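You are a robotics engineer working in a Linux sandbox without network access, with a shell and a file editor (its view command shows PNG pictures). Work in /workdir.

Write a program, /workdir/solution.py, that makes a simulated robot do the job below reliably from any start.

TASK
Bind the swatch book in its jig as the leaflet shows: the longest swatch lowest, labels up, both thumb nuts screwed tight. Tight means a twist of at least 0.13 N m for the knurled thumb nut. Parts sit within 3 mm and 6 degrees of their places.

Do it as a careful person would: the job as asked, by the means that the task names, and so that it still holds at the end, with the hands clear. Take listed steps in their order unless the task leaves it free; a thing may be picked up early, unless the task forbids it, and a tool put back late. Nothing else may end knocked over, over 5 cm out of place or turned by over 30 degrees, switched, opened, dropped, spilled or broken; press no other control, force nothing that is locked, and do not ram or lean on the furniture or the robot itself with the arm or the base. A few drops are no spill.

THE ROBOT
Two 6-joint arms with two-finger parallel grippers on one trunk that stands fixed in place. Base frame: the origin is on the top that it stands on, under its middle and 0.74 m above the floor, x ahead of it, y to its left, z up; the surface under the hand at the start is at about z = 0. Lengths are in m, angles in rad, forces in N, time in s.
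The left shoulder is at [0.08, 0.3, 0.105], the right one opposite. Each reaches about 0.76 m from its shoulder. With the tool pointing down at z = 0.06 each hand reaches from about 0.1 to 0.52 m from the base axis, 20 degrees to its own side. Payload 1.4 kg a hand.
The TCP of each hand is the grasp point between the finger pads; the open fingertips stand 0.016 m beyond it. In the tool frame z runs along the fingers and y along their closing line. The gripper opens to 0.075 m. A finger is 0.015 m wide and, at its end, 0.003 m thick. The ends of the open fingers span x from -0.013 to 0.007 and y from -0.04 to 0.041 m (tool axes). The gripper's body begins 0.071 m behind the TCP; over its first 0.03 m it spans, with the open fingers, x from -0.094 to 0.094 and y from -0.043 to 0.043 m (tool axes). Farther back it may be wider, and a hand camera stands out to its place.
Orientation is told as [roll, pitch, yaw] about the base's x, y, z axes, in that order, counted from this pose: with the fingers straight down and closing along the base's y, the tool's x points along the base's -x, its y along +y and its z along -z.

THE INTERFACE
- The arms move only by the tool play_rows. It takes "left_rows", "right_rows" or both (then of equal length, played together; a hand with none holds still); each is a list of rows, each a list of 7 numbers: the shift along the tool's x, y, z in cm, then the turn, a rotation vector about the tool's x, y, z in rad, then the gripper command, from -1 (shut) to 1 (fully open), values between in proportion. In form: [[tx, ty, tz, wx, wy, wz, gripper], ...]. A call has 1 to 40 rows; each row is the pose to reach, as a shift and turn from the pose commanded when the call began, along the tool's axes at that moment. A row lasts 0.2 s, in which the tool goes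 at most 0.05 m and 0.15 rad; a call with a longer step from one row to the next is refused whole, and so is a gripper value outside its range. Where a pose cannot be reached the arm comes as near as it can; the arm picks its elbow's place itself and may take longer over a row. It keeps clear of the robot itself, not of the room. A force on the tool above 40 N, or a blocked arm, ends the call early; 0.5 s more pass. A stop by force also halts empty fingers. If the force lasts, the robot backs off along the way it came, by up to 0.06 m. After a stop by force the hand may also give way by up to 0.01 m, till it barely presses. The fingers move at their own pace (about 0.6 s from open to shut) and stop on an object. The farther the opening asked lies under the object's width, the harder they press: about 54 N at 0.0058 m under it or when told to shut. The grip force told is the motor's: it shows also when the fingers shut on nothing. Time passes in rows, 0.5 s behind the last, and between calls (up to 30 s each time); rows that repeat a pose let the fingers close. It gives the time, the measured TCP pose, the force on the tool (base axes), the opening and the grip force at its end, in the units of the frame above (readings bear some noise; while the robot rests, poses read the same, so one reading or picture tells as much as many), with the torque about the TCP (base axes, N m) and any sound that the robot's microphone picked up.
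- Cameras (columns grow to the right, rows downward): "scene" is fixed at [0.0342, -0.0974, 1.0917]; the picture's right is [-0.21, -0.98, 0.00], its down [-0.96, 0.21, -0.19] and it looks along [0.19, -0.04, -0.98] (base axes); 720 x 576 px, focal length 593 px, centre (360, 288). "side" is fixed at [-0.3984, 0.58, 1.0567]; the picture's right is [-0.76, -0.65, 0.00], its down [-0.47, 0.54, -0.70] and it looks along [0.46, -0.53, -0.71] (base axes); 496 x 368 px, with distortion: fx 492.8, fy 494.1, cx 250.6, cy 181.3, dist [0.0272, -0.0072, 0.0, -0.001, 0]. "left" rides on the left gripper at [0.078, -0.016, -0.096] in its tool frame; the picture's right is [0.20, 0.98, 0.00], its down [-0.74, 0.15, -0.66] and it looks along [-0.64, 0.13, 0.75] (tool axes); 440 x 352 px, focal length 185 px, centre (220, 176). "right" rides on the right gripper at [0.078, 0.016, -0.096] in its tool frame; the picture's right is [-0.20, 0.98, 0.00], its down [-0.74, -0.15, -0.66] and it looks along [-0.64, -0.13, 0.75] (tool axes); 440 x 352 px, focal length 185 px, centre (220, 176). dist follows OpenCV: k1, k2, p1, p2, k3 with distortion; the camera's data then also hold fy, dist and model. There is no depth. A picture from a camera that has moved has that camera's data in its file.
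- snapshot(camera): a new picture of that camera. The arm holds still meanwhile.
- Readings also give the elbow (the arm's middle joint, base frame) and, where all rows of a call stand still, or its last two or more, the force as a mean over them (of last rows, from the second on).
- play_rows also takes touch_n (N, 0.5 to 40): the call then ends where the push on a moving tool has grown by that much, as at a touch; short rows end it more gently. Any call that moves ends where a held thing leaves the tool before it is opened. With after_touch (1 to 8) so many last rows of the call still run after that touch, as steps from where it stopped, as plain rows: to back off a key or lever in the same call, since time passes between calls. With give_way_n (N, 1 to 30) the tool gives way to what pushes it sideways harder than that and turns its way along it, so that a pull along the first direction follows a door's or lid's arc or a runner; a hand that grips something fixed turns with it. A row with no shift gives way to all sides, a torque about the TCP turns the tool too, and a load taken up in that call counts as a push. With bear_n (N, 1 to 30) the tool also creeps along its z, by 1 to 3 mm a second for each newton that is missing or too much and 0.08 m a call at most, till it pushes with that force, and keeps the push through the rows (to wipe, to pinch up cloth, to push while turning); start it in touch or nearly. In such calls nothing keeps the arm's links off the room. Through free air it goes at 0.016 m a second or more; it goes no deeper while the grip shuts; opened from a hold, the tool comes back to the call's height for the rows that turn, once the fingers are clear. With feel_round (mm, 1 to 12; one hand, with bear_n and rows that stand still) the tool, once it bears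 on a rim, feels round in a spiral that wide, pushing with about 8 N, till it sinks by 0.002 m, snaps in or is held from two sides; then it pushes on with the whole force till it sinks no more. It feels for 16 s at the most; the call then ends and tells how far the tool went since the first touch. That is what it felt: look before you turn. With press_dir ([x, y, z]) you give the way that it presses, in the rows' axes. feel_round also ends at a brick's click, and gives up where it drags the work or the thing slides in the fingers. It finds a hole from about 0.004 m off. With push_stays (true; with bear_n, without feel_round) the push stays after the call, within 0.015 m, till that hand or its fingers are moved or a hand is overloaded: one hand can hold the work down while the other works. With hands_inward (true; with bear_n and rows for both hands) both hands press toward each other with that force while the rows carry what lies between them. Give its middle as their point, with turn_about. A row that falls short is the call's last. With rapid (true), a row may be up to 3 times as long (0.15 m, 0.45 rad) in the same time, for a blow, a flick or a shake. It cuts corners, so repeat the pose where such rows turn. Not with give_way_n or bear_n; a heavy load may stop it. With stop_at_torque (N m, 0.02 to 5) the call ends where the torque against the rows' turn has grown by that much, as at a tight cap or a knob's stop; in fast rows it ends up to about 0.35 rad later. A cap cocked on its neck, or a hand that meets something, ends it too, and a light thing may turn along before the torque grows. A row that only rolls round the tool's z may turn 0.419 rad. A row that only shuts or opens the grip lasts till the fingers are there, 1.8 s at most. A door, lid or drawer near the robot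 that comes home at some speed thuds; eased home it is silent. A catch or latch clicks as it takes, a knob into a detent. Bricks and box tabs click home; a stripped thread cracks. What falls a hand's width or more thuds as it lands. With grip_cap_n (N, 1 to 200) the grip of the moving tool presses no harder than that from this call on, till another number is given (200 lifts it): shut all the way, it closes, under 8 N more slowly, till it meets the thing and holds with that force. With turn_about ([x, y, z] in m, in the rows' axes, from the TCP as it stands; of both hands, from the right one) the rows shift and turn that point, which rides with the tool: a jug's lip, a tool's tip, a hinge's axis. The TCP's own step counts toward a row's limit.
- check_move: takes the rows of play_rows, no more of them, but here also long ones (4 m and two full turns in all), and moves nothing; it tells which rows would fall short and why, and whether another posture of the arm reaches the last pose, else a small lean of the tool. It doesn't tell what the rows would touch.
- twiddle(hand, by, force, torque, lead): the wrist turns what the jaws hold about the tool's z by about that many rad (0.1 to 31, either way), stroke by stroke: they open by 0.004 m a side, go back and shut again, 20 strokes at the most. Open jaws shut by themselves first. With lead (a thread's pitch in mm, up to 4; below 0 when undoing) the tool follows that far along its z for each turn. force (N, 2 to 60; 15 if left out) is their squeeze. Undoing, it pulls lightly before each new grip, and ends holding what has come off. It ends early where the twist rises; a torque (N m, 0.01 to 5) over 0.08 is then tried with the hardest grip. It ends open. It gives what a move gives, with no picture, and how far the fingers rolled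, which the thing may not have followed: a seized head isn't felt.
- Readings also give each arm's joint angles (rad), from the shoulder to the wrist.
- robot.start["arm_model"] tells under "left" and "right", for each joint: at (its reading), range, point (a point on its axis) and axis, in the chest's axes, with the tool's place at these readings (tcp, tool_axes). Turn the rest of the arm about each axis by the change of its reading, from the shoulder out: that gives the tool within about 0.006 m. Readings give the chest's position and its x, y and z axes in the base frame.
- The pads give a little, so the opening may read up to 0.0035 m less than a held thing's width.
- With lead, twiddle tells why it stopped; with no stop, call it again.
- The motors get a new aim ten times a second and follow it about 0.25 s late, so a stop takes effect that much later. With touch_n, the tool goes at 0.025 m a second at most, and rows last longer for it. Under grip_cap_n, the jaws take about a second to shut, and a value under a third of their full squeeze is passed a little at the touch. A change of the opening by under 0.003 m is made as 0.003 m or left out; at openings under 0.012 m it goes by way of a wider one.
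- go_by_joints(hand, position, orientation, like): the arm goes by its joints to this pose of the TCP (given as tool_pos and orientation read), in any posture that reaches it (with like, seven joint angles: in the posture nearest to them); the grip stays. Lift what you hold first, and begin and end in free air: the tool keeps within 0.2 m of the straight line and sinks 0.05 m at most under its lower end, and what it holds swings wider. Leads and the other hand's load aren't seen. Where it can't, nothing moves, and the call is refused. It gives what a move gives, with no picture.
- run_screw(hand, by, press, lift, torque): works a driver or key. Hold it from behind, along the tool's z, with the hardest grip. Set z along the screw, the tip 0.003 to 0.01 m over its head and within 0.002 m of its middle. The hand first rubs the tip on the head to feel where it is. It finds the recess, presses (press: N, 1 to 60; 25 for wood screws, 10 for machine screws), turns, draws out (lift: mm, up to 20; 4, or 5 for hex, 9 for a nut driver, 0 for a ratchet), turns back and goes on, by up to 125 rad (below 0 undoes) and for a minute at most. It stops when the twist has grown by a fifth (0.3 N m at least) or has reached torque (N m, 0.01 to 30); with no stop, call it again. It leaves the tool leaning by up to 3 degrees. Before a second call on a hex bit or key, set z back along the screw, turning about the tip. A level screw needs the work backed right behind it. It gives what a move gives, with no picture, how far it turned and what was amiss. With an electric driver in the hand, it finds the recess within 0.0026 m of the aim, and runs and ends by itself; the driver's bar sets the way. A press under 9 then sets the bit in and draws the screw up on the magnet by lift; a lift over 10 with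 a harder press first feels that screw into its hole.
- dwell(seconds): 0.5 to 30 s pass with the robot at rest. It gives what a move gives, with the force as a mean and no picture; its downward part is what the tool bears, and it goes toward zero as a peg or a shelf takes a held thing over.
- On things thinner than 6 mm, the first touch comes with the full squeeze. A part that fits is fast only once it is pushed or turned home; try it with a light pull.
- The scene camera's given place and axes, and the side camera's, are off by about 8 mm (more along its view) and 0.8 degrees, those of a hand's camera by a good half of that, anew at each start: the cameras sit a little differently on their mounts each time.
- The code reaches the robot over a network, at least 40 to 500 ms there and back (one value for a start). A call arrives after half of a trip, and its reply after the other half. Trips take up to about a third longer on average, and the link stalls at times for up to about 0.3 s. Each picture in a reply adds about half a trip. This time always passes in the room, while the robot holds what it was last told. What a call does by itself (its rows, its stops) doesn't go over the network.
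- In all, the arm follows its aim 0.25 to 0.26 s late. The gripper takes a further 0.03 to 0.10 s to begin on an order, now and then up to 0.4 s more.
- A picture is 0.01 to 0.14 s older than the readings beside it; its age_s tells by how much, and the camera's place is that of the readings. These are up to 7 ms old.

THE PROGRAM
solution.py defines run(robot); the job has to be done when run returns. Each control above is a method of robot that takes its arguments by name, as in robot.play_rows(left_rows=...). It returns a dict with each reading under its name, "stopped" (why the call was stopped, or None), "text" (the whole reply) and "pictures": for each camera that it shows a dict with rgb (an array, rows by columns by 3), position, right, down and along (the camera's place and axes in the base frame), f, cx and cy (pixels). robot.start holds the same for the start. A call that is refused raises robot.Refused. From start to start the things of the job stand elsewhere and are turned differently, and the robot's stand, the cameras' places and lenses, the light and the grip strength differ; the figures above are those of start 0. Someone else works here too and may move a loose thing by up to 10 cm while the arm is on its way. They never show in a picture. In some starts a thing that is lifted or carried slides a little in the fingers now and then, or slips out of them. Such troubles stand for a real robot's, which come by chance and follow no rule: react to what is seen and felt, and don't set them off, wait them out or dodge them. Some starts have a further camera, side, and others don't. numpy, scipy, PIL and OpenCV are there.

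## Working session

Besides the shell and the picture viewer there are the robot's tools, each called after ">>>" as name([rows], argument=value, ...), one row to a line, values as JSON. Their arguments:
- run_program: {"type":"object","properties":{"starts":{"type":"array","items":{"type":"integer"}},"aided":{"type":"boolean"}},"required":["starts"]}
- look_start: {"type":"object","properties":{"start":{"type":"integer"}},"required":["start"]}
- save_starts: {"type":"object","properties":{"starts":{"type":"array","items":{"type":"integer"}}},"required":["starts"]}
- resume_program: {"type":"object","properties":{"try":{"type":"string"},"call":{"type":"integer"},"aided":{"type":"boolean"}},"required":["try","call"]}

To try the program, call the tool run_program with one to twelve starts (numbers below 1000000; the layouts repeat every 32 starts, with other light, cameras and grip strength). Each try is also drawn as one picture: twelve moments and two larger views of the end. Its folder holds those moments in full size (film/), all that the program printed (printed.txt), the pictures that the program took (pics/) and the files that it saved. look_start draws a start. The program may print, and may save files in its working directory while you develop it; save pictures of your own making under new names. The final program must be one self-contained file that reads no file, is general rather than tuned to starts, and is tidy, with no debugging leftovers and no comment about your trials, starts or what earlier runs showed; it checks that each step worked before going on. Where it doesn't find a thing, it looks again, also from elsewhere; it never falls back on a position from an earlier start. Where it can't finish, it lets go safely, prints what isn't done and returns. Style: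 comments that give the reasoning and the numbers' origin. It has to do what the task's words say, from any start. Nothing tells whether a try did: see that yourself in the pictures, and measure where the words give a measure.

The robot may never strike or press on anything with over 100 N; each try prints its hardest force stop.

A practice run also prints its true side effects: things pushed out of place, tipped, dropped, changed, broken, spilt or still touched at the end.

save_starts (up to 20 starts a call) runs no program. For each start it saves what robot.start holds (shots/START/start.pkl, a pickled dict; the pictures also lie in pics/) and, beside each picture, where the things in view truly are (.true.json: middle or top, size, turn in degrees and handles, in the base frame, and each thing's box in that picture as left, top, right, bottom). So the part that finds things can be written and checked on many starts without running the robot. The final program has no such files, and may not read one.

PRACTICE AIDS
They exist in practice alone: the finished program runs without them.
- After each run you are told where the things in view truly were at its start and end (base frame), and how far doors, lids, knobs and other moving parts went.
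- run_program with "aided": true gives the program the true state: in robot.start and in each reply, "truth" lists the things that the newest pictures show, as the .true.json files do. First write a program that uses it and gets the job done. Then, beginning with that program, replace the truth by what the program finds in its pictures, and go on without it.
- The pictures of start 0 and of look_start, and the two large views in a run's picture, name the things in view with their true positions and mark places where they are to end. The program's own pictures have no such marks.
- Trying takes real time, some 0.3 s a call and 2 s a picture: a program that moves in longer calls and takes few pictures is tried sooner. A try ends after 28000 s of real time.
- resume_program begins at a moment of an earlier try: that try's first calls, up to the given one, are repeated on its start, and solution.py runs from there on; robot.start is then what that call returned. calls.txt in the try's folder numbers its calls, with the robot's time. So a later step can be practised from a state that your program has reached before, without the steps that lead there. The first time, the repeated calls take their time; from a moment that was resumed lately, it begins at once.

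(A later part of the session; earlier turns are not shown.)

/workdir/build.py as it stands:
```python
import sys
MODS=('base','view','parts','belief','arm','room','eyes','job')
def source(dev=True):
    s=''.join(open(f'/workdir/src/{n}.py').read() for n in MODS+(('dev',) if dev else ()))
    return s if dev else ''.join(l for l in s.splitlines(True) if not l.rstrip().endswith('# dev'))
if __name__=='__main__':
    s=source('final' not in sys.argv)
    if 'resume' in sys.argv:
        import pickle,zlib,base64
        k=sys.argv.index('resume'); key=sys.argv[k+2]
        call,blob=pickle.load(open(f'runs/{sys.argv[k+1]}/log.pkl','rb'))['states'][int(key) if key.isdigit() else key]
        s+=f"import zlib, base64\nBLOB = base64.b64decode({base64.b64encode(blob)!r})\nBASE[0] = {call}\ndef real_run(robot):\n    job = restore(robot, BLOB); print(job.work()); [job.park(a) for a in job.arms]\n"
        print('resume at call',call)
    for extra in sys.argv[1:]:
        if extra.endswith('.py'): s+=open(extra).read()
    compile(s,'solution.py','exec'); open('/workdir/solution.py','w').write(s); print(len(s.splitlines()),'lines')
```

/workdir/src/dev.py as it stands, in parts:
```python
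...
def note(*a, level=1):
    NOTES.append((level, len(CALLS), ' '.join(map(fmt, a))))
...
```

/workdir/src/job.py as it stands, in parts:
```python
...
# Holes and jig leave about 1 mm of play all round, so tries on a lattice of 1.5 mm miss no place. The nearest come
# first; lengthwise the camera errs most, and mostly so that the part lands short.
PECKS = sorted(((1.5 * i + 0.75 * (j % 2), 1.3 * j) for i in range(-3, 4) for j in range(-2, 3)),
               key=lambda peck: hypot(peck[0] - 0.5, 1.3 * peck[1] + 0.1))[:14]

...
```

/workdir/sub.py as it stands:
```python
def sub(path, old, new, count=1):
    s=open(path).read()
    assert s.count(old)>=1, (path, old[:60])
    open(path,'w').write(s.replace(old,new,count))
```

```bash
cd /workdir && sed -n 380,760p src/job.py
```

```text
        way *= DRAG / np.linalg.norm(way)
        spot = flat((part.x0 + part.x1) / 2, 0, part.thick)
        spot[:2, 3] += (way @ lies[:3, :2]) / DRAG * max(part.half - 14, 0)
        fingers, options = gripper_points(4), []
        for arm in self.arms:
            for G, cost in grasps(NUTS[0]):
                G = raised(G, NUTS[0].reach_below)
                T = flat(*(lies @ spot)[:3, 3]) @ G
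                qs = [arm.solve(moved(T, np.r_[shift, 0, 0, 0]), 1) for shift in ([0, 0, 25], [0, 0, -8], way - [0, 0, 8])]
                if all(self.room.allows(arm, q, fingers) for q in qs) and not self.world.in_the_way(part, apply(T, fingers)):
                    options.append((cost + max(map(strain, qs)), arm, G))
        if not options:
            self.hindered.clear()
            self.world.miss(part)
            raise Trouble(f'the {part.name} is out of reach')
        _, arm, G = min(options, key=lambda option: option[0])
        note('DRAG', part.name, arm.name, way, level=0)  # dev

        def goal():
            return flat(*(self.belief[part.name] @ spot)[:3, 3])

        self.travel(arm, self.reach(arm, goal() @ G))
        arm.open(opening_for(part))
        self.world.see_lying(arm, part)
        arm.open(4)
        self.approach(arm, goal, lambda: inv(G), np.zeros((1, 3)), (20, 8), lambda: None, 2.5)
        self.sink(arm, goal(), inv(G), 8)
        before = arm.tool()
        arm.follow(np.array([self.reach(arm, moved(before, np.r_[share * way[:2], -8, 0, 0, 0])) for share in np.linspace(0, 1, 14)]))
        note('  dragged', difference(arm.tool(), before)[:3], arm.reply[arm.name + '_ft_force'])  # dev
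        arm.go(arm.q, 1.0, True)
        self.belief.mean[part.name] = moved(self.belief[part.name], np.r_[way, 0, 0, 0])
        self.hindered.clear()
        self.failed.clear()
        self.world.lose(part)
        self.survey(part.upright)

    def look_at_held(self, arm):
        view = arm.view()
        # The fingers hide most of a nut that lies on its side, and tipping a part over needs no exact pose.
        if not self.world.see_held(arm, view) and not arm.held.tip:
            raise Trouble(f'the {arm.held.name} is not to be seen in the fingers')
        return view

    def let_go(self, arm):
        """Eases the arm first, so that it does not spring when the part is free."""
        part, arm.held = arm.held, None
        self.fallen, self.belief.mean[part.name] = part, arm.tool() @ self.belief['held']
        self.world.lose(part)
        arm.go(arm.q, 1.0, True)
        arm.open(opening_for(part))

    def lay_down(self, arm, spot, standing):
        part = arm.held
        self.travel(arm, self.reach(arm, spot @ standing @ inv(self.belief['held'])))
        self.world.see_held(arm, arm.view())
        frame = self.belief['held'] @ inv(standing)
        q = self.reach(arm, spot @ inv(frame))
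        gap = 6 + min(2.5 * arm.doubt(q), 15)
        arm.go(arm.sunk(q, -gap), 0.6)
        for depth in np.arange(4 - gap, gap + 8, 4):
            if self.sink(arm, spot, frame, depth) > 3.5:
                break
        T = arm.tool() @ frame
        note('  laid', T[:3, 3], 'depth', depth)  # dev
        self.let_go(arm)
        self.belief.restart(part.name, pose(spot[:3, :3], (*T[:2, 3], spot[2, 3])), sigmas(5, 0.5, 0.005, 0.05) * part.freedom)
        self.fallen = None
        # A part that has toppled has to be found anew.
        if standing[2, 2] == 1:
            self.world.lying.append(part)
            if spot[2, 3] == 0 and not part.tip:
                self.world.strays.remove(part)

    # ------------------------------------------------------------------------------------------ onto the posts
    def look_at_book(self, arm, T):
        """A held part hides the posts. So the empty hand measures them from the pose in which it will bring the part."""
        arm.go(arm.sunk(self.reach(arm, self.book() @ T), -8), 0.6)
        self.rehearsed = arm, T
        return arm.view()

    def look_from_above(self, arm, T):
        self.travel(arm, self.reach(arm, self.book() @ T))
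        arm.open(75)
        return arm.view()

    def rehearse(self, arm, T):
        if self.rehearsed[0] is not arm or np.abs(difference(T, self.rehearsed[1]) / sigmas(8, 8, 0.05, 0.1)).max() > 1:
            self.world.see_book(arm, self.look_from_above(arm, T))
            self.world.see_book(arm, self.look_at_book(arm, T))

    def over_book(self, arm, place, gap):
        def look():
            self.world.see_book(arm, self.look_at_held(arm))

        self.approach(arm, lambda: self.book() @ place, lambda: self.belief['held'], arm.held.guides, (gap,), look, 0.35)

    def in_book(self, arm):
        """The held part's pose in the book's frame."""
        return inv(self.book()) @ arm.tool() @ self.belief['held']

    def enter(self, arm, place):
        """Gets the held part over the posts' tips, or the board into the jig. Where it lands on top, it tries beside."""
        def inside():
            x, y, z = apply(self.in_book(arm), arm.held.guides).mean(0) - apply(place, arm.held.guides).mean(0)
            note('  enter', *peck, 'depth', -z, 'at', difference(self.in_book(arm), place) * [1, 1, 1, 100, 100, 100], 'F', arm.reply[arm.name + '_ft_force'])  # dev
            # A card pressed on the tips reads up to 3 mm deep, and the board with one end on a fence up to 4 mm.
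            return -z > 4.7 and hypot(x, y) < 6

        gap = 8 if arm.held is BOARD else 6.5
        self.travel(arm, self.reach(arm, self.book() @ place @ inv(self.belief['held'])))
        for peck in PECKS:
            # As the hand bears down, its wrist gives way by half a millimetre.
            self.over_book(arm, flat(peck[0] + 0.5, peck[1], 0) @ place, gap)
            for push in (7, 10.5):
                self.sink(arm, self.book() @ place, self.belief['held'], push)
                if arm.held is BOARD or not inside():
                    arm.shake()
                if inside():
                    break
            self.look_at_held(arm)
            # It may still creep in while the picture is taken.
            arm.play([arm.aim])
            if inside():
                return
            note('MISS', arm.held.name, *peck, level=0)  # dev
            self.sink(arm, self.book() @ place, self.belief['held'], -gap)
        raise Trouble(f'the {arm.held.name} does not go in')

    def put_in(self, arm, place):
        part = arm.held
        self.enter(arm, place)
        # The fingertips reach below the part, so it drops the last 2 or 3 mm.
        held = self.belief['held']
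        end = self.world.level() + max(-apply(inv(held), FINGER)[:, 2].min(), 0) + 1
        self.straight(arm, self.book() @ flat(0, 0, end) @ inv(held), 0.4)
        note('PUT', part.name, difference(self.in_book(arm), flat(0, 0, end)) * [1, 1, 1, 100, 100, 100], level=0)  # dev
        self.let_go(arm)
        self.straight(arm, raised(arm.tool(), 12), 0.5)
        if not self.accept(arm, self.look_at_book(arm, place @ inv(held)), part):
            raise Trouble(f'the {part.name} is not to be seen in its place')

    def accept(self, arm, view, part):
        """Counts the part as bound if the hand sees it in its place."""
        if not self.world.see_in_place(arm, view, part):
            return False
        self.world.bound.append(part)
        self.fallen = None
        # Each part that goes on may shift the board within the jig's play.
        self.belief.restart('book', BOOK_IN_JIG, sigmas(0.6, 0.1, 0.0005, 0.004))
        self.world.see_book(arm, view)
        return True

    # ------------------------------------------------------------------------------------------ the nuts
    def swing(self, arm, nut, T, back=False, pitch=0.0):
        """Readings that take the tool from T round the nut's post to the end of its stroke, or back to its start."""
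        first, last = self.sweep(arm, nut)
        axis, middle = self.book() @ flat(*self.world.post(nut), 0), (first + last) / 2
        angle = (first if back else last) - middle - wrap(turn_of(inv(axis) @ T) - middle)
        return np.array([self.reach(arm, axis @ flat(0, 0, pitch * turn / (2 * pi), turn) @ inv(axis) @ T)
                         for turn in np.linspace(0, angle, int(abs(angle) / 0.1) + 4)])

    def stroke(self, arm, nut):
        """Turns the gripped nut through one stroke, bearing on it by 4 mm; tells the twist at three halts.

        The tool lies 44 mm beside the wrist's axis, so all six joints take part."""
        path, twists = self.swing(arm, nut, raised(arm.tool(), -4), pitch=PITCH), []
        for rows in np.array_split(np.arange(len(path) - 1), 3):
            arm.follow(path[rows[0]:rows[-1] + 2])
            twists.append(arm.reply[arm.name + '_wrist_torque'][2])
        self.turned += max(self.span(arm, nut), 0.5)
        note('  stroke', twists, arm.opening, arm.reply[arm.name + '_grasp_force'], (inv(self.book() @ flat(*self.world.post(nut), 0)) @ arm.tool() @ inv(UPRIGHT))[:3, 3])  # dev
        return twists

    def start_nut(self, arm, place):
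        """Sets the nut on its post and turns it till the thread has taken.

        The tip enters it by only 2 mm, about as much as heights err by. So the nut first touches the tip with its
        rim, and then has to come to rest lower than that."""
        def set_down(x, y):
            self.over_book(arm, flat(x, y, 0) @ place, 6.5)
            self.sink(arm, self.book() @ place, self.belief['held'], 7)

        def resting():
            self.look_at_held(arm)
            arm.play([arm.aim])
            return arm.q, arm.lean, inv(self.belief[arm.mount]) @ self.belief['held']

        def height(q, lean, seen):
            return (arm.tool(q, lean) @ self.belief[arm.mount] @ seen)[2, 3]

        nut, tool = arm.held, place @ inv(self.belief['held'])
        self.travel(arm, self.reach(arm, self.book() @ tool))
        set_down(*6.5 * tool[:2, 1])
        on_top = resting()
        note('  on top', difference(self.in_book(arm), place)[:3])  # dev
        for peck in PECKS:
            self.sink(arm, self.book() @ place, self.belief['held'], -6.5)
            set_down(*peck)
            note('  set', difference(self.in_book(arm), place)[:3])  # dev
            arm.shake()
            depth = height(*on_top) - height(*resting())
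            note('PUT' if depth > 1.2 else 'MISS', nut.name, *peck, depth, difference(self.in_book(arm), place)[:3], level=0)  # dev
            if depth > 1.2 and hypot(*difference(self.in_book(arm), place)[:2]) < 5:
                arm.shut(LIGHT_GRIP)
                self.turned = 0.0
                self.free_twists = self.stroke(arm, nut)
                self.let_go(arm)
                self.world.bound.append(nut)
                self.fallen = None
                return
        self.sink(arm, self.book() @ place, self.belief['held'], -6.5)
        raise Trouble(f'the {nut.name} does not go on its post')

    def round_nut(self, arm, nut, end):
        """The tool's pose round the nut at the start (0) or the end (1) of a stroke. The pads are taller than the
        nut's whole travel, so one height serves all the way down."""
        return self.book() @ flat(*self.world.post(nut), self.world.level() + 0.5, self.sweep(arm, nut)[end]) @ UPRIGHT

    def grip_on_post(self, nut, force):
        """Takes a new grip at the start of a stroke; gives the arm, or None if the fingers find no nut there."""
        arm = max(self.arms, key=lambda arm: self.span(arm, nut) - 1.5 * bool(arm.parked))
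        if np.abs(difference(arm.tool(), self.round_nut(arm, nut, 1)) / sigmas(8, 10, 0.2, 0.4)).max() > 1:
            self.world.see_book(arm, self.look_from_above(arm, inv(self.book()) @ self.round_nut(arm, nut, 1)))
            arm.open(opening_for(nut) + 3)
            self.straight(arm, self.round_nut(arm, nut, 1), 0.5)
        arm.follow(self.swing(arm, nut, self.round_nut(arm, nut, 1), back=True))
        self.world.see_book(arm, arm.view())
        for _ in range(3):
            if np.abs(difference(arm.tool(), self.round_nut(arm, nut, 0))[:3]).max() > 1.5:
                arm.go(self.reach(arm, self.round_nut(arm, nut, 0)), 0.6)
        arm.shut(force)
        return arm if holds(arm, nut) else None

    def tighten(self, nut):
        """Runs the nut down with a light grip, then turns on with a firm one till the twist is there twice in a row."""
        down = 2 * pi * (POST_TOP - LEAD_IN - self.world.level()) / PITCH
        arm, twists = None, [0, 0]
        while self.turned < 3 * down:
            firm = self.turned > 0.85 * down
            arm = self.grip_on_post(nut, FIRM_GRIP if firm else LIGHT_GRIP)
            if arm is None:
                break
            readings = self.stroke(arm, nut)
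            # What the wrist reads while the nut runs free is its own friction.
            if firm:
                twists.append(max(readings) - np.median(self.free_twists))
            else:
                self.free_twists += readings
            note('TURN', nut.name, 'turned', self.turned, 'firm', firm, 'twist', max(readings) - np.median(self.free_twists), level=0)  # dev
            arm.go(arm.q, 1.0, True)
            arm.open(opening_for(nut) + 3)
            # The readings scatter by 0.04 N m, so a twist nearer the mark has to be there more often.
            if min(twists[-2:]) > TIGHT + 0.08 or min(twists[-5:]) > TIGHT + 0.03:
                self.tight.append(nut)
                return
        self.world.bound.remove(nut)
        self.fallen = nut if arm is None else None
        raise Trouble(f'the {nut.name} is not on its thread')

    # ------------------------------------------------------------------------------------------ the steps
    def advance(self, wanted):
        """One pick and place towards binding a part: it goes into the book or nearer, or something goes aside."""
        world, self.sweeps = self.world, {}
        if wanted in world.bound:
            return self.tighten(wanted)
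        if wanted not in world.lying:
            if wanted is self.fallen and self.came_home(wanted):
                return None
            self.survey(wanted)
        part = world.as_it_lies(world.lies_on(wanted) or world.lies_on(JIG) or wanted)
        options = self.pickings(part)
        if options and options[0].obstacle in world.lying:
            part = options[0].obstacle
            options = self.pickings(part)
        if not options or self.hindered.count(part) >= (1 if options[0].obstacle else 2):
            return self.drag(part)
        if part is not wanted or not options[0].direct:
            return self.put_aside(part, options)
        arm, G = options[0].arm, options[0].grasp
        note('PICK', part.name, arm.name, 'cost', options[0][0], 'G', G[0, 3], np.degrees(asin(-G[0, 2])), 'flip', G[0, 0] > 0, level=0)  # dev
        place = self.binding(arm, part, G)[1]
        if part in NUTS:
            # Looks from both ends of the stroke teach the wrist's errors, which would make the hand wobble.
            self.rehearse(arm, flat(*place[:3, 3], self.sweep(arm, part)[1]) @ UPRIGHT)
            self.sweeps = {}
            place = flat(*place[:3, 3], self.sweep(arm, part)[0] - turn_of(G))
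        self.rehearse(arm, place @ G)
        self.pick(part, options[0])
        return (self.start_nut if part in NUTS else self.put_in)(arm, place)

    def came_home(self, part):
        """What has left the hand over the book may have come to its place all the same. For a nut the fingers feel."""
        arm, T = self.rehearsed
        if part not in NUTS:
            return arm is not None and self.accept(arm, self.look_from_above(arm, T), part)
        if self.grip_on_post(part, LIGHT_GRIP):
            self.world.bound.append(part)
            self.turned = 0.0
        self.empty_hands()
        return part in self.world.bound

    def put_aside(self, part, options):
        """Lays the part down on the bare table. If it lies the wrong way up and the grasp allows, it is tipped over."""
        self.survey(part)
        for way in options[:8]:
            standing = stance(part, way.grasp) if part.tip and way.direct else np.eye(4)
            if (spot := self.free_spot(way.arm, part, way.grasp, standing)) is not None:
                G = way.grasp; note('PICK', part.name, way.arm.name, 'cost', way.cost, 'G', G[0, 3], np.degrees(acos(-G[2, 2])), 'slant', way.slant[2, 2] < 1, 'tip', standing[2, 2] < 1, 'spot', np.r_[spot[:2, 3], yaw_of(spot)], level=0)  # dev
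                self.pick(part, way)
                self.lay_down(way.arm, spot, standing)
                self.failed.clear()
                return
        self.give_up(part, f'there is no room to lay down the {part.name}')

    def empty_hands(self):
        """After a trouble, a part that is still held and not yet on the posts goes back to where it came from."""
        for arm in self.arms:
            with suppress(Trouble):
                if arm.held:
                    arm.shut(CARRY_GRIP)
                    x, y, z = self.in_book(arm)[:3, 3] - [*(self.world.post(arm.held) if arm.held in NUTS else (0, 0)), 0]
                    if holds(arm, arm.held) and (hypot(x, y) > 5 or z > (FENCE if arm.held is BOARD else POST_TOP)):
                        self.lay_down(arm, self.origin, np.eye(4))
            with suppress(Trouble):
                if arm.held:
                    self.let_go(arm)
                elif arm.grip < -0.9:
                    arm.open(arm.opening + 15)

    def prepare(self):
        for arm in self.arms:
            # At the start the hand looks at the table, which sets its camera's white balance.
            View(self.robot.start['pictures'][arm.name], arm.greys)
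        for arm in self.arms:
            self.park(arm)
            arm.find_fingers()

    def done(self, part):
        return part in (self.tight if part in NUTS else self.world.bound)

    def work(self):
        """Does the steps in the leaflet's order; returns the last trouble if one can't be done."""
        for part in [BOARD] + STACK + NUTS:
            if not self.done(part): checkpoint(self, part)  # dev
            troubles = []
            for _ in range(40):
                if self.done(part) or len(troubles) == 20:
                    break
                try:
                    self.advance(part)
                except Trouble as trouble:
                    note('TROUBLE', trouble, level=0)  # dev
                    troubles.append(trouble)
                    self.empty_hands()
                    checkpoint(self, f't{len(CALLS)}')  # dev
            if not self.done(part):
                return troubles[-1] if troubles else f'the {part.name} cannot be brought to the book'
            self.failed.clear()
        return None


def run(robot):
    job = Job(robot)
    with suppress(Trouble):
        job.prepare()
    trouble = job.work()
    for arm in job.arms:
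        with suppress(Trouble):
            job.park(arm)
    if trouble:
        left = ', '.join(part.name for part in [BOARD] + STACK + NUTS if not job.done(part))
        print(f'Not finished, because {trouble}. Still to be bound or tightened: {left}.')
    else:
        print('The book is bound, and both thumb nuts are tight.')
```

```bash
cd /workdir && cat sub.py && python - <<'E'
from sub import sub
sub('src/job.py',"note('PUT' if depth > 1.2 else 'MISS'","note('PUT' if depth > 0.75 else 'MISS'")
sub('src/job.py',"if depth > 1.2 and hypot","if depth > 0.75 and hypot")
E
grep -hE "^0 [0-9]+ MISS" runs/02[0-4]_*/notes.txt | awk '{print $4,$5,$6,$7,$8}' | sort | uniq -c | sort -rn | head -40; ls runs | tail -20
```

```text
def sub(path, old, new, count=1):
    s=open(path).read()
    assert s.count(old)>=1, (path, old[:60])
    open(path,'w').write(s.replace(old,new,count))
      5 back board 0.00 0.00 
      4 orange swatch 0.00 0.00 
      3 green swatch 1.50 0.00 
      3 green swatch 0.00 0.00 
      3 first thumb nut 0.00 0.00
      3 binding strip 1.50 0.00 
      3 binding strip 0.75 1.30 
      3 binding strip 0.75 -1.30 
      3 binding strip 0.00 0.00 
      2 yellow swatch 0.00 0.00 
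      2 green swatch 0.75 1.30 
      2 green swatch 0.75 -1.30 
      2 green swatch -1.50 0.00 
      2 green swatch -0.75 1.30 
      2 green swatch -0.75 -1.30 
      2 first thumb nut 1.50 0.00
      2 first thumb nut 0.75 -1.30
      2 blue swatch 1.50 0.00 
      2 blue swatch 0.00 0.00 
      2 black swatch 0.00 0.00 
      2 back board 1.50 0.00 
      1 yellow swatch 1.50 0.00 
      1 white swatch 0.00 0.00 
      1 pink swatch 0.00 0.00 
      1 orange swatch 3.0 0.00 
      1 orange swatch 2.2 -1.30 
      1 orange swatch 1.50 0.00 
      1 orange swatch 0.75 1.30 
      1 orange swatch 0.75 -1.30 
      1 orange swatch -1.50 0.00 
      1 orange swatch -0.75 1.30 
      1 orange swatch -0.75 -1.30 
      1 green swatch 3.0 0.00 
      1 green swatch 2.2 1.30 
      1 green swatch 2.2 -1.30 
      1 green swatch 1.50 -2.6 
      1 green swatch 0.00 -2.6 
      1 green swatch -2.2 1.30 
      1 green swatch -2.2 -1.30 
      1 first thumb nut 3.0 0.00
020_start81
020_start82
020_start83
020_start84
020_start85
021_start76
022_start83
023_start83
024_start104
024_start110
024_start114
024_start86
024_start88
024_start89
024_start91
024_start92
024_start93
024_start94
024_start95
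024_start99
```

```bash
cd /workdir && python - <<'E'
from sub import sub
sub('src/job.py',"""# first; lengthwise the camera errs most, and mostly so that the part lands short.""","""# first, and lengthwise ones before sideways ones, as that is where the camera errs most.""")
sub('src/job.py',"hypot(peck[0] - 0.5, 1.3 * peck[1] + 0.1)","hypot(peck[0] - 0.1, 1.3 * peck[1] + 0.1)")
E
python build.py
```

```text
2280 lines
```

>>> run_program(starts=[89,114,94,22,236,240,267,298,19,239,246,112], aided=true)

```text
start 89: the program ran to its end; ended at 1783 s after 916 calls; force stops 0; side effects: none; picture: runs/030_start89/film.png
truly, at the start (base frame, m): back board middle [0.364, 0.114, 0.025], turned 0.0 degrees; black swatch card middle [0.193, -0.383, 0.014], turned -91.0 degrees; blue swatch card middle [0.236, 0.115, 0.014], turned -97.0 degrees; green swatch card middle [0.257, 0.284, 0.014], turned -97.0 degrees; red swatch card middle [0.196, -0.213, 0.014], turned -91.0 degrees; orange swatch card middle [0.247, 0.2, 0.014], turned -97.0 degrees; yellow swatch card middle [0.192, -0.468, 0.014], turned -91.0 degrees; pink swatch card middle [0.225, 0.031, 0.014], turned -97.0 degrees; white swatch card middle [0.337, -0.298, 0.017], turned 157.0 degrees; header card middle [0.373, -0.294, 0.014], turned -112.0 degrees; binding strip middle [0.344, -0.369, 0.014], turned -110.0 degrees; knurled thumb nut middle [0.398, -0.45, 0.007], turned -151.0 degrees; knurled thumb nut middle [0.417, -0.507, 0.007], turned -82.0 degrees; ribbed rest middle [0.36, -0.326, 0.006], turned -111.0 degrees; binding leaflet middle [0.564, -0.134, 0.133], turned -87.0 degrees; ribbed rest middle [0.241, 0.155, 0.006], turned -97.0 degrees
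truly, at the end (base frame, m): back board middle [0.301, -0.1, 0.035], turned -90.0 degrees; black swatch card middle [0.293, -0.1, 0.016], turned -90.0 degrees; blue swatch card middle [0.299, -0.1, 0.02], turned -90.0 degrees; green swatch card middle [0.305, -0.1, 0.024], turned -90.0 degrees; red swatch card middle [0.31, -0.101, 0.028], turned -90.0 degrees; orange swatch card middle [0.315, -0.1, 0.032], turned -91.0 degrees; yellow swatch card middle [0.321, -0.1, 0.036], turned -91.0 degrees; pink swatch card middle [0.327, -0.1, 0.04], turned -91.0 degrees; white swatch card middle [0.334, -0.101, 0.044], turned -91.0 degrees; header card middle [0.342, -0.101, 0.047], turned -91.0 degrees; binding strip middle [0.342, -0.1, 0.051], turned -91.0 degrees; knurled thumb nut middle [0.365, -0.101, 0.059], turned 174.0 degrees; knurled thumb nut middle [0.32, -0.1, 0.059], turned -101.0 degrees
The book is bound, and both thumb nuts are tight.
calls 916 troubles 1 []

start 114: the program ran to its end; ended at 1575 s after 725 calls; force stops 0; side effects: none; picture: runs/030_start114/film.png
truly, at the start (base frame, m): back board middle [0.397, 0.096, 0.025], turned -18.0 degrees; black swatch card middle [0.236, -0.515, 0.014], turned -96.0 degrees; blue swatch card middle [0.166, -0.014, 0.014], turned -79.0 degrees; green swatch card middle [0.133, 0.153, 0.014], turned -79.0 degrees; red swatch card middle [0.253, -0.346, 0.014], turned -96.0 degrees; orange swatch card middle [0.149, 0.069, 0.014], turned -79.0 degrees; yellow swatch card middle [0.227, -0.6, 0.014], turned -96.0 degrees; pink swatch card middle [0.183, -0.097, 0.014], turned -79.0 degrees; white swatch card middle [0.297, -0.169, 0.012], turned -46.0 degrees; header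 card middle [0.396, -0.348, 0.014], turned -78.0 degrees; binding strip middle [0.413, -0.426, 0.014], turned -78.0 degrees; knurled thumb nut middle [0.255, -0.264, 0.007], turned -13.0 degrees; knurled thumb nut middle [0.427, -0.538, 0.007], turned -22.0 degrees; ribbed rest middle [0.404, -0.382, 0.006], turned -78.0 degrees; binding leaflet middle [0.605, -0.208, 0.133], turned -92.0 degrees; folded grey t-shirt middle [0.613, 0.26, 0.031], turned -3.0 degrees
truly, at the end (base frame, m): back board middle [0.302, -0.2, 0.035], turned -90.0 degrees; black swatch card middle [0.292, -0.199, 0.016], turned -91.0 degrees; blue swatch card middle [0.299, -0.199, 0.02], turned -91.0 degrees; green swatch card middle [0.304, -0.199, 0.024], turned -91.0 degrees; red swatch card middle [0.31, -0.199, 0.028], turned -91.0 degrees; orange swatch card middle [0.316, -0.2, 0.032], turned -91.0 degrees; yellow swatch card middle [0.322, -0.199, 0.036], turned -91.0 degrees; pink swatch card middle [0.328, -0.199, 0.04], turned -91.0 degrees; white swatch card middle [0.334, -0.2, 0.044], turned -91.0 degrees; header card middle [0.343, -0.2, 0.047], turned -91.0 degrees; binding strip middle [0.343, -0.2, 0.051], turned -92.0 degrees; knurled thumb nut middle [0.366, -0.201, 0.059], turned -95.0 degrees; knurled thumb nut middle [0.321, -0.2, 0.059], turned -21.0 degrees
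The book is bound, and both thumb nuts are tight.
calls 725 troubles 1 []

start 94: the program ran to its end; ended at 2274 s after 1167 calls; force stops 0; side effects: none; picture: runs/030_start94/film.png
truly, at the start (base frame, m): back board middle [0.377, 0.263, 0.025], turned -1.0 degrees; black swatch card middle [0.249, -0.288, 0.014], turned -86.0 degrees; blue swatch card middle [0.233, 0.244, 0.014], turned -86.0 degrees; green swatch card middle [0.222, 0.413, 0.014], turned -86.0 degrees; red swatch card middle [0.238, -0.118, 0.014], turned -86.0 degrees; orange swatch card middle [0.228, 0.328, 0.014], turned -86.0 degrees; yellow swatch card middle [0.255, -0.373, 0.014], turned -86.0 degrees; pink swatch card middle [0.239, 0.159, 0.014], turned -86.0 degrees; white swatch card middle [0.327, 0.009, 0.012], turned 21.0 degrees; header card middle [0.393, -0.136, 0.014], turned -81.0 degrees; binding strip middle [0.406, -0.215, 0.014], turned -81.0 degrees; knurled thumb nut middle [0.41, -0.313, 0.007], turned -132.0 degrees; knurled thumb nut middle [0.328, -0.443, 0.007], turned -20.0 degrees; ribbed rest middle [0.399, -0.17, 0.006], turned -81.0 degrees; ribbed rest middle [0.246, -0.243, 0.006], turned -86.0 degrees; ribbed rest middle [0.231, 0.284, 0.006], turned -86.0 degrees
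truly, at the end (base frame, m): back board middle [0.301, 0.0, 0.035], turned -90.0 degrees; black swatch card middle [0.291, 0.0, 0.016], turned -91.0 degrees; blue swatch card middle [0.297, 0.0, 0.02], turned -90.0 degrees; green swatch card middle [0.303, -0.001, 0.024], turned -91.0 degrees; red swatch card middle [0.309, -0.001, 0.028], turned -91.0 degrees; orange swatch card middle [0.315, 0.0, 0.032], turned -90.0 degrees; yellow swatch card middle [0.321, 0.0, 0.036], turned -91.0 degrees; pink swatch card middle [0.328, -0.001, 0.04], turned -91.0 degrees; white swatch card middle [0.333, -0.001, 0.044], turned -91.0 degrees; header card middle [0.341, -0.001, 0.047], turned -91.0 degrees; binding strip middle [0.341, -0.001, 0.051], turned -92.0 degrees; knurled thumb nut middle [0.365, -0.001, 0.059], turned 77.0 degrees; knurled thumb nut middle [0.32, 0.0, 0.059], turned 44.0 degrees
The book is bound, and both thumb nuts are tight.
calls 1167 troubles 5 []

start 22: the program ran to its end; ended at 1565 s after 708 calls; force stops 0; side effects: none; picture: runs/030_start22/film.png
truly, at the start (base frame, m): back board middle [0.492, 0.062, 0.025], turned 92.0 degrees; black swatch card middle [0.261, -0.471, 0.014], turned -86.0 degrees; blue swatch card middle [0.181, 0.004, 0.014], turned -101.0 degrees; green swatch card middle [0.213, 0.171, 0.014], turned -101.0 degrees; red swatch card middle [0.249, -0.302, 0.014], turned -86.0 degrees; orange swatch card middle [0.197, 0.087, 0.014], turned -101.0 degrees; yellow swatch card middle [0.267, -0.556, 0.014], turned -86.0 degrees; pink swatch card middle [0.165, -0.08, 0.014], turned -101.0 degrees; white swatch card middle [0.42, -0.54, 0.002], turned 122.0 degrees; header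 card middle [0.398, -0.327, 0.014], turned -92.0 degrees; binding strip middle [0.396, -0.407, 0.014], turned -92.0 degrees; knurled thumb nut middle [0.46, -0.224, 0.007], turned 121.0 degrees; knurled thumb nut middle [0.094, -0.458, 0.007], turned 23.0 degrees; ribbed rest middle [0.397, -0.362, 0.006], turned -92.0 degrees; binding leaflet middle [0.612, -0.226, 0.133], turned -90.0 degrees; ribbed rest middle [0.258, -0.427, 0.006], turned -86.0 degrees
truly, at the end (base frame, m): back board middle [0.301, -0.2, 0.035], turned -90.0 degrees; black swatch card middle [0.292, -0.2, 0.016], turned -90.0 degrees; blue swatch card middle [0.298, -0.201, 0.02], turned -90.0 degrees; green swatch card middle [0.305, -0.2, 0.024], turned -90.0 degrees; red swatch card middle [0.311, -0.201, 0.028], turned -90.0 degrees; orange swatch card middle [0.317, -0.2, 0.032], turned -90.0 degrees; yellow swatch card middle [0.322, -0.2, 0.036], turned -90.0 degrees; pink swatch card middle [0.328, -0.201, 0.04], turned -91.0 degrees; white swatch card middle [0.334, -0.201, 0.044], turned -91.0 degrees; header card middle [0.343, -0.2, 0.047], turned -91.0 degrees; binding strip middle [0.342, -0.201, 0.051], turned -91.0 degrees; knurled thumb nut middle [0.32, -0.2, 0.059], turned 104.0 degrees; knurled thumb nut middle [0.365, -0.201, 0.059], turned 163.0 degrees
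The book is bound, and both thumb nuts are tight.
calls 708 troubles 1 []

start 236: the program ran to its end; ended at 2472 s after 1064 calls; force stops 0; side effects: none; picture: runs/030_start236/film.png
truly, at the start (base frame, m): back board middle [0.372, 0.198, 0.025], turned -154.0 degrees; black swatch card middle [0.255, -0.273, 0.014], turned -85.0 degrees; blue swatch card middle [0.198, 0.212, 0.014], turned -86.0 degrees; green swatch card middle [0.186, 0.382, 0.014], turned -86.0 degrees; red swatch card middle [0.24, -0.103, 0.014], turned -85.0 degrees; orange swatch card middle [0.192, 0.297, 0.014], turned -86.0 degrees; yellow swatch card middle [0.262, -0.358, 0.014], turned -85.0 degrees; pink swatch card middle [0.204, 0.127, 0.014], turned -86.0 degrees; white swatch card middle [0.435, -0.344, 0.002], turned 2.0 degrees; header card middle [0.404, -0.14, 0.014], turned -84.0 degrees; binding strip middle [0.413, -0.22, 0.014], turned -84.0 degrees; knurled thumb nut middle [0.128, -0.255, 0.007], turned 152.0 degrees; knurled thumb nut middle [0.402, -0.419, 0.007], turned 72.0 degrees; ribbed rest middle [0.408, -0.175, 0.006], turned -84.0 degrees; ribbed rest middle [0.251, -0.228, 0.006], turned -85.0 degrees; ribbed rest middle [0.195, 0.252, 0.006], turned -86.0 degrees
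truly, at the end (base frame, m): back board middle [0.3, 0.0, 0.035], turned -90.0 degrees; black swatch card middle [0.291, 0.0, 0.016], turned -90.0 degrees; blue swatch card middle [0.297, 0.0, 0.02], turned -90.0 degrees; green swatch card middle [0.303, 0.0, 0.024], turned -90.0 degrees; red swatch card middle [0.31, 0.0, 0.028], turned -90.0 degrees; orange swatch card middle [0.315, 0.0, 0.032], turned -90.0 degrees; yellow swatch card middle [0.321, 0.0, 0.036], turned -90.0 degrees; pink swatch card middle [0.327, 0.001, 0.04], turned -90.0 degrees; white swatch card middle [0.333, 0.0, 0.044], turned -91.0 degrees; header card middle [0.341, 0.0, 0.047], turned -91.0 degrees; binding strip middle [0.363, -0.224, 0.006], turned 5.0 degrees; knurled thumb nut middle [0.128, -0.255, 0.007], turned 152.0 degrees; knurled thumb nut middle [0.402, -0.419, 0.007], turned 72.0 degrees
Not finished, because the fingers meet something beside the binding strip. Still to be bound or tightened: binding strip, first thumb nut, second thumb nut.
calls 1064 troubles 22 []

start 240: the program ran to its end; ended at 1934 s after 897 calls; force stops 0; side effects: none; picture: runs/030_start240/film.png
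truly, at the start (base frame, m): back board middle [0.404, 0.138, 0.025], turned -17.0 degrees; black swatch card middle [0.201, -0.384, 0.014], turned -80.0 degrees; blue swatch card middle [0.235, 0.127, 0.014], turned -86.0 degrees; green swatch card middle [0.224, 0.296, 0.014], turned -86.0 degrees; red swatch card middle [0.17, -0.217, 0.014], turned -80.0 degrees; orange swatch card middle [0.229, 0.211, 0.014], turned -86.0 degrees; yellow swatch card middle [0.216, -0.468, 0.014], turned -80.0 degrees; pink swatch card middle [0.24, 0.042, 0.014], turned -86.0 degrees; white swatch card middle [0.361, -0.525, 0.012], turned -106.0 degrees; header card middle [0.399, -0.209, 0.014], turned -107.0 degrees; binding strip middle [0.376, -0.285, 0.014], turned -107.0 degrees; knurled thumb nut middle [0.468, -0.195, 0.007], turned 171.0 degrees; knurled thumb nut middle [0.35, -0.504, 0.007], turned 41.0 degrees; ribbed rest middle [0.192, -0.34, 0.006], turned -80.0 degrees; folded grey t-shirt middle [0.613, 0.36, 0.031], turned -3.0 degrees; folded grey t-shirt middle [0.603, 0.362, 0.01], turned -2.0 degrees
truly, at the end (base frame, m): back board middle [0.301, -0.1, 0.035], turned -90.0 degrees; black swatch card middle [0.292, -0.1, 0.016], turned -90.0 degrees; blue swatch card middle [0.298, -0.099, 0.02], turned -90.0 degrees; green swatch card middle [0.304, -0.1, 0.024], turned -90.0 degrees; red swatch card middle [0.31, -0.1, 0.028], turned -91.0 degrees; orange swatch card middle [0.316, -0.099, 0.032], turned -91.0 degrees; yellow swatch card middle [0.322, -0.1, 0.036], turned -90.0 degrees; pink swatch card middle [0.328, -0.1, 0.04], turned -91.0 degrees; white swatch card middle [0.334, -0.099, 0.044], turned -91.0 degrees; header card middle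 [0.342, -0.101, 0.047], turned -91.0 degrees; binding strip middle [0.342, -0.1, 0.051], turned -90.0 degrees; knurled thumb nut middle [0.32, -0.1, 0.059], turned 71.0 degrees; knurled thumb nut middle [0.365, -0.101, 0.059], turned 158.0 degrees
The book is bound, and both thumb nuts are tight.
calls 897 troubles 2 []

start 267: the program ran to its end; ended at 1891 s after 1059 calls; force stops 0; side effects: none; picture: runs/030_start267/film.png
truly, at the start (base frame, m): back board middle [0.389, 0.26, 0.025], turned -13.0 degrees; black swatch card middle [0.262, -0.28, 0.014], turned -77.0 degrees; blue swatch card middle [0.215, 0.217, 0.014], turned -98.0 degrees; green swatch card middle [0.24, 0.385, 0.014], turned -98.0 degrees; red swatch card middle [0.225, -0.114, 0.014], turned -77.0 degrees; orange swatch card middle [0.227, 0.301, 0.014], turned -98.0 degrees; yellow swatch card middle [0.281, -0.363, 0.014], turned -77.0 degrees; pink swatch card middle [0.202, 0.133, 0.014], turned -98.0 degrees; white swatch card middle [0.296, 0.069, 0.009], turned 96.0 degrees; header card middle [0.4, -0.13, 0.014], turned -90.0 degrees; binding strip middle [0.4, -0.21, 0.014], turned -90.0 degrees; knurled thumb nut middle [0.428, -0.339, 0.007], turned 92.0 degrees; knurled thumb nut middle [0.432, -0.449, 0.007], turned 162.0 degrees; ribbed rest middle [0.4, -0.165, 0.006], turned -90.0 degrees; ribbed rest middle [0.252, -0.236, 0.006], turned -77.0 degrees; ribbed rest middle [0.221, 0.256, 0.006], turned -98.0 degrees
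truly, at the end (base frame, m): back board middle [0.3, 0.0, 0.035], turned -90.0 degrees; black swatch card middle [0.291, 0.0, 0.016], turned -90.0 degrees; blue swatch card middle [0.297, 0.0, 0.02], turned -90.0 degrees; green swatch card middle [0.303, 0.0, 0.024], turned -90.0 degrees; red swatch card middle [0.309, 0.0, 0.028], turned -90.0 degrees; orange swatch card middle [0.316, -0.001, 0.032], turned -90.0 degrees; yellow swatch card middle [0.321, 0.0, 0.036], turned -91.0 degrees; pink swatch card middle [0.327, -0.001, 0.04], turned -91.0 degrees; white swatch card middle [0.333, 0.0, 0.044], turned -91.0 degrees; header card middle [0.341, -0.001, 0.047], turned -91.0 degrees; binding strip middle [0.341, -0.001, 0.051], turned -91.0 degrees; knurled thumb nut middle [0.364, 0.0, 0.059], turned 164.0 degrees; knurled thumb nut middle [0.319, 0.0, 0.059], turned -132.0 degrees
The book is bound, and both thumb nuts are tight.
calls 1059 troubles 1 []

start 298: the program ran to its end; ended at 3520 s after 2226 calls; force stops 0; side effects: none; picture: runs/030_start298/film.png
truly, at the start (base frame, m): back board middle [0.408, 0.46, 0.025], turned 11.0 degrees; black swatch card middle [0.243, -0.223, 0.014], turned -84.0 degrees; blue swatch card middle [0.224, 0.302, 0.014], turned -74.0 degrees; green swatch card middle [0.177, 0.466, 0.014], turned -74.0 degrees; red swatch card middle [0.226, -0.054, 0.014], turned -84.0 degrees; orange swatch card middle [0.2, 0.384, 0.014], turned -74.0 degrees; yellow swatch card middle [0.251, -0.308, 0.014], turned -84.0 degrees; pink swatch card middle [0.247, 0.22, 0.014], turned -74.0 degrees; white swatch card middle [0.299, 0.077, 0.012], turned -174.0 degrees; header card middle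 [0.41, -0.035, 0.014], turned -86.0 degrees; binding strip middle [0.416, -0.115, 0.014], turned -86.0 degrees; knurled thumb nut middle [0.433, -0.222, 0.007], turned 30.0 degrees; knurled thumb nut middle [0.463, -0.317, 0.007], turned -86.0 degrees; binding leaflet middle [0.576, 0.176, 0.133], turned -91.0 degrees; ribbed rest middle [0.213, 0.341, 0.006], turned -74.0 degrees; ribbed rest middle [0.238, -0.178, 0.006], turned -84.0 degrees
truly, at the end (base frame, m): back board middle [0.3, 0.094, 0.042], turned -89.0 degrees; black swatch card middle [0.243, -0.223, 0.014], turned -84.0 degrees; blue swatch card middle [0.224, 0.302, 0.014], turned -74.0 degrees; green swatch card middle [0.177, 0.466, 0.014], turned -74.0 degrees; red swatch card middle [0.226, -0.054, 0.014], turned -84.0 degrees; orange swatch card middle [0.2, 0.384, 0.014], turned -74.0 degrees; yellow swatch card middle [0.251, -0.308, 0.014], turned -84.0 degrees; pink swatch card middle [0.247, 0.22, 0.014], turned -74.0 degrees; white swatch card middle [0.279, 0.053, 0.012], turned -173.0 degrees; header card middle [0.41, -0.035, 0.014], turned -86.0 degrees; binding strip middle [0.416, -0.115, 0.014], turned -86.0 degrees; knurled thumb nut middle [0.433, -0.222, 0.007], turned 30.0 degrees; knurled thumb nut middle [0.463, -0.317, 0.007], turned -86.0 degrees
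Not finished, because the back board does not go in. Still to be bound or tightened: back board, black swatch, blue swatch, green swatch, red swatch, orange swatch, yellow swatch, pink swatch, white swatch, header card, binding strip, first thumb nut, second thumb nut.
calls 2226 troubles 20 []

start 19: the program ran to its end; ended at 1745 s after 852 calls; force stops 0; side effects: none; picture: runs/030_start19/film.png
truly, at the start (base frame, m): back board middle [0.432, 0.4, 0.025], turned -9.0 degrees; black swatch card middle [0.153, -0.065, 0.014], turned -98.0 degrees; blue swatch card middle [0.25, 0.431, 0.014], turned -98.0 degrees; green swatch card middle [0.272, 0.599, 0.014], turned -98.0 degrees; red swatch card middle [0.176, 0.104, 0.014], turned -98.0 degrees; orange swatch card middle [0.261, 0.515, 0.014], turned -98.0 degrees; yellow swatch card middle [0.142, -0.149, 0.014], turned -98.0 degrees; pink swatch card middle [0.238, 0.346, 0.014], turned -98.0 degrees; white swatch card middle [0.317, 0.203, 0.012], turned -53.0 degrees; header card middle [0.382, 0.023, 0.014], turned -124.0 degrees; binding strip middle [0.338, -0.044, 0.014], turned -124.0 degrees; knurled thumb nut middle [0.285, -0.236, 0.007], turned 34.0 degrees; knurled thumb nut middle [0.299, -0.154, 0.007], turned -22.0 degrees; binding leaflet middle [0.601, 0.181, 0.133], turned -93.0 degrees; folded blue t-shirt middle [0.605, -0.26, 0.031], turned 3.0 degrees; folded blue t-shirt middle [0.603, -0.253, 0.01], turned 3.0 degrees
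truly, at the end (base frame, m): back board middle [0.301, 0.2, 0.035], turned -90.0 degrees; black swatch card middle [0.291, 0.201, 0.016], turned -90.0 degrees; blue swatch card middle [0.298, 0.2, 0.02], turned -90.0 degrees; green swatch card middle [0.304, 0.2, 0.024], turned -90.0 degrees; red swatch card middle [0.31, 0.2, 0.028], turned -90.0 degrees; orange swatch card middle [0.316, 0.2, 0.032], turned -90.0 degrees; yellow swatch card middle [0.322, 0.201, 0.036], turned -90.0 degrees; pink swatch card middle [0.327, 0.201, 0.04], turned -91.0 degrees; white swatch card middle [0.335, 0.2, 0.044], turned -91.0 degrees; header card middle [0.342, 0.2, 0.047], turned -91.0 degrees; binding strip middle [0.342, 0.2, 0.051], turned -92.0 degrees; knurled thumb nut middle [0.32, 0.2, 0.059], turned 33.0 degrees; knurled thumb nut middle [0.365, 0.199, 0.059], turned 139.0 degrees
The book is bound, and both thumb nuts are tight.
calls 852 troubles 5 []

start 239: the program ran to its end; ended at 4560 s after 2160 calls; force stops 0; side effects: none; picture: runs/030_start239/film.png
truly, at the start (base frame, m): back board middle [0.404, 0.42, 0.025], turned 171.0 degrees; black swatch card middle [0.263, -0.098, 0.014], turned -84.0 degrees; blue swatch card middle [0.263, 0.405, 0.014], turned -90.0 degrees; green swatch card middle [0.263, 0.575, 0.014], turned -90.0 degrees; red swatch card middle [0.246, 0.071, 0.014], turned -84.0 degrees; orange swatch card middle [0.263, 0.49, 0.014], turned -90.0 degrees; yellow swatch card middle [0.272, -0.183, 0.014], turned -84.0 degrees; pink swatch card middle [0.263, 0.32, 0.014], turned -90.0 degrees; white swatch card middle [0.127, 0.143, 0.002], turned -177.0 degrees; header card middle [0.403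, 0.068, 0.014], turned -94.0 degrees; binding strip middle [0.396, -0.012, 0.014], turned -94.0 degrees; knurled thumb nut middle [0.038, -0.108, 0.007], turned -130.0 degrees; knurled thumb nut middle [0.439, -0.276, 0.007], turned 119.0 degrees; binding leaflet middle [0.588, 0.274, 0.133], turned -85.0 degrees; folded blue t-shirt middle [0.605, -0.26, 0.031], turned 3.0 degrees; ribbed rest middle [0.263, 0.445, 0.006], turned -90.0 degrees
truly, at the end (base frame, m): back board middle [0.301, 0.2, 0.035], turned -90.0 degrees; black swatch card middle [0.291, 0.2, 0.016], turned -90.0 degrees; blue swatch card middle [0.297, 0.2, 0.02], turned -90.0 degrees; green swatch card middle [0.303, 0.2, 0.024], turned -91.0 degrees; red swatch card middle [0.31, 0.201, 0.028], turned -91.0 degrees; orange swatch card middle [0.316, 0.2, 0.032], turned -91.0 degrees; yellow swatch card middle [0.321, 0.2, 0.036], turned -91.0 degrees; pink swatch card middle [0.327, 0.2, 0.04], turned -91.0 degrees; white swatch card middle [0.333, 0.199, 0.044], turned -91.0 degrees; header card middle [0.341, 0.2, 0.047], turned -91.0 degrees; binding strip middle [0.341, 0.2, 0.051], turned -91.0 degrees; knurled thumb nut middle [0.038, -0.108, 0.007], turned -130.0 degrees; knurled thumb nut middle [0.32, 0.2, 0.059], turned 109.0 degrees
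Not finished, because the second thumb nut is nowhere to be seen. Still to be bound or tightened: second thumb nut.
calls 2160 troubles 21 []

start 246: the program ran to its end; ended at 1613 s after 800 calls; force stops 0; side effects: none; picture: runs/030_start246/film.png
truly, at the start (base frame, m): back board middle [0.492, 0.062, 0.025], turned 92.0 degrees; black swatch card middle [0.261, -0.471, 0.014], turned -86.0 degrees; blue swatch card middle [0.181, 0.004, 0.014], turned -101.0 degrees; green swatch card middle [0.213, 0.171, 0.014], turned -101.0 degrees; red swatch card middle [0.249, -0.302, 0.014], turned -86.0 degrees; orange swatch card middle [0.197, 0.087, 0.014], turned -101.0 degrees; yellow swatch card middle [0.267, -0.556, 0.014], turned -86.0 degrees; pink swatch card middle [0.165, -0.08, 0.014], turned -101.0 degrees; white swatch card middle [0.42, -0.54, 0.002], turned 122.0 degrees; header card middle [0.398, -0.327, 0.014], turned -92.0 degrees; binding strip middle [0.396, -0.407, 0.014], turned -92.0 degrees; knurled thumb nut middle [0.46, -0.224, 0.007], turned 121.0 degrees; knurled thumb nut middle [0.094, -0.458, 0.007], turned 23.0 degrees; ribbed rest middle [0.397, -0.362, 0.006], turned -92.0 degrees; binding leaflet middle [0.612, -0.226, 0.133], turned -90.0 degrees; ribbed rest middle [0.258, -0.427, 0.006], turned -86.0 degrees
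truly, at the end (base frame, m): back board middle [0.301, -0.2, 0.035], turned -90.0 degrees; black swatch card middle [0.292, -0.2, 0.016], turned -90.0 degrees; blue swatch card middle [0.298, -0.2, 0.02], turned -91.0 degrees; green swatch card middle [0.304, -0.199, 0.024], turned -91.0 degrees; red swatch card middle [0.31, -0.2, 0.028], turned -91.0 degrees; orange swatch card middle [0.316, -0.199, 0.032], turned -90.0 degrees; yellow swatch card middle [0.322, -0.2, 0.036], turned -91.0 degrees; pink swatch card middle [0.328, -0.201, 0.04], turned -91.0 degrees; white swatch card middle [0.333, -0.2, 0.044], turned -92.0 degrees; header card middle [0.342, -0.201, 0.047], turned -91.0 degrees; binding strip middle [0.342, -0.201, 0.051], turned -92.0 degrees; knurled thumb nut middle [0.32, -0.2, 0.059], turned 57.0 degrees; knurled thumb nut middle [0.365, -0.201, 0.059], turned 157.0 degrees
The book is bound, and both thumb nuts are tight.
calls 800 troubles 4 []

start 112: the program ran to its end; ended at 1911 s after 940 calls; force stops 0; side effects: none; picture: runs/030_start112/film.png
truly, at the start (base frame, m): back board middle [0.404, 0.138, 0.025], turned -17.0 degrees; black swatch card middle [0.201, -0.384, 0.014], turned -80.0 degrees; blue swatch card middle [0.235, 0.127, 0.014], turned -86.0 degrees; green swatch card middle [0.224, 0.296, 0.014], turned -86.0 degrees; red swatch card middle [0.17, -0.217, 0.014], turned -80.0 degrees; orange swatch card middle [0.229, 0.211, 0.014], turned -86.0 degrees; yellow swatch card middle [0.216, -0.468, 0.014], turned -80.0 degrees; pink swatch card middle [0.24, 0.042, 0.014], turned -86.0 degrees; white swatch card middle [0.361, -0.525, 0.012], turned -106.0 degrees; header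 card middle [0.399, -0.209, 0.014], turned -107.0 degrees; binding strip middle [0.376, -0.285, 0.014], turned -107.0 degrees; knurled thumb nut middle [0.468, -0.195, 0.007], turned 171.0 degrees; ribbed rest middle [0.192, -0.34, 0.006], turned -80.0 degrees; folded grey t-shirt middle [0.613, 0.36, 0.031], turned -3.0 degrees; folded grey t-shirt middle [0.603, 0.362, 0.01], turned -2.0 degrees; ribbed rest middle [0.232, 0.167, 0.006], turned -86.0 degrees
truly, at the end (base frame, m): back board middle [0.301, -0.1, 0.035], turned -90.0 degrees; black swatch card middle [0.292, -0.1, 0.016], turned -90.0 degrees; blue swatch card middle [0.298, -0.1, 0.02], turned -90.0 degrees; green swatch card middle [0.304, -0.101, 0.024], turned -90.0 degrees; red swatch card middle [0.311, -0.101, 0.028], turned -90.0 degrees; orange swatch card middle [0.316, -0.101, 0.032], turned -90.0 degrees; yellow swatch card middle [0.322, -0.1, 0.036], turned -90.0 degrees; pink swatch card middle [0.328, -0.101, 0.04], turned -91.0 degrees; white swatch card middle [0.334, -0.101, 0.044], turned -91.0 degrees; header card middle [0.342, -0.101, 0.047], turned -91.0 degrees; binding strip middle [0.342, -0.1, 0.051], turned -92.0 degrees; knurled thumb nut middle [0.32, -0.1, 0.059], turned 125.0 degrees; knurled thumb nut middle [0.365, -0.1, 0.059], turned 169.0 degrees
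The book is bound, and both thumb nuts are tight.
calls 940 troubles 3 []
```

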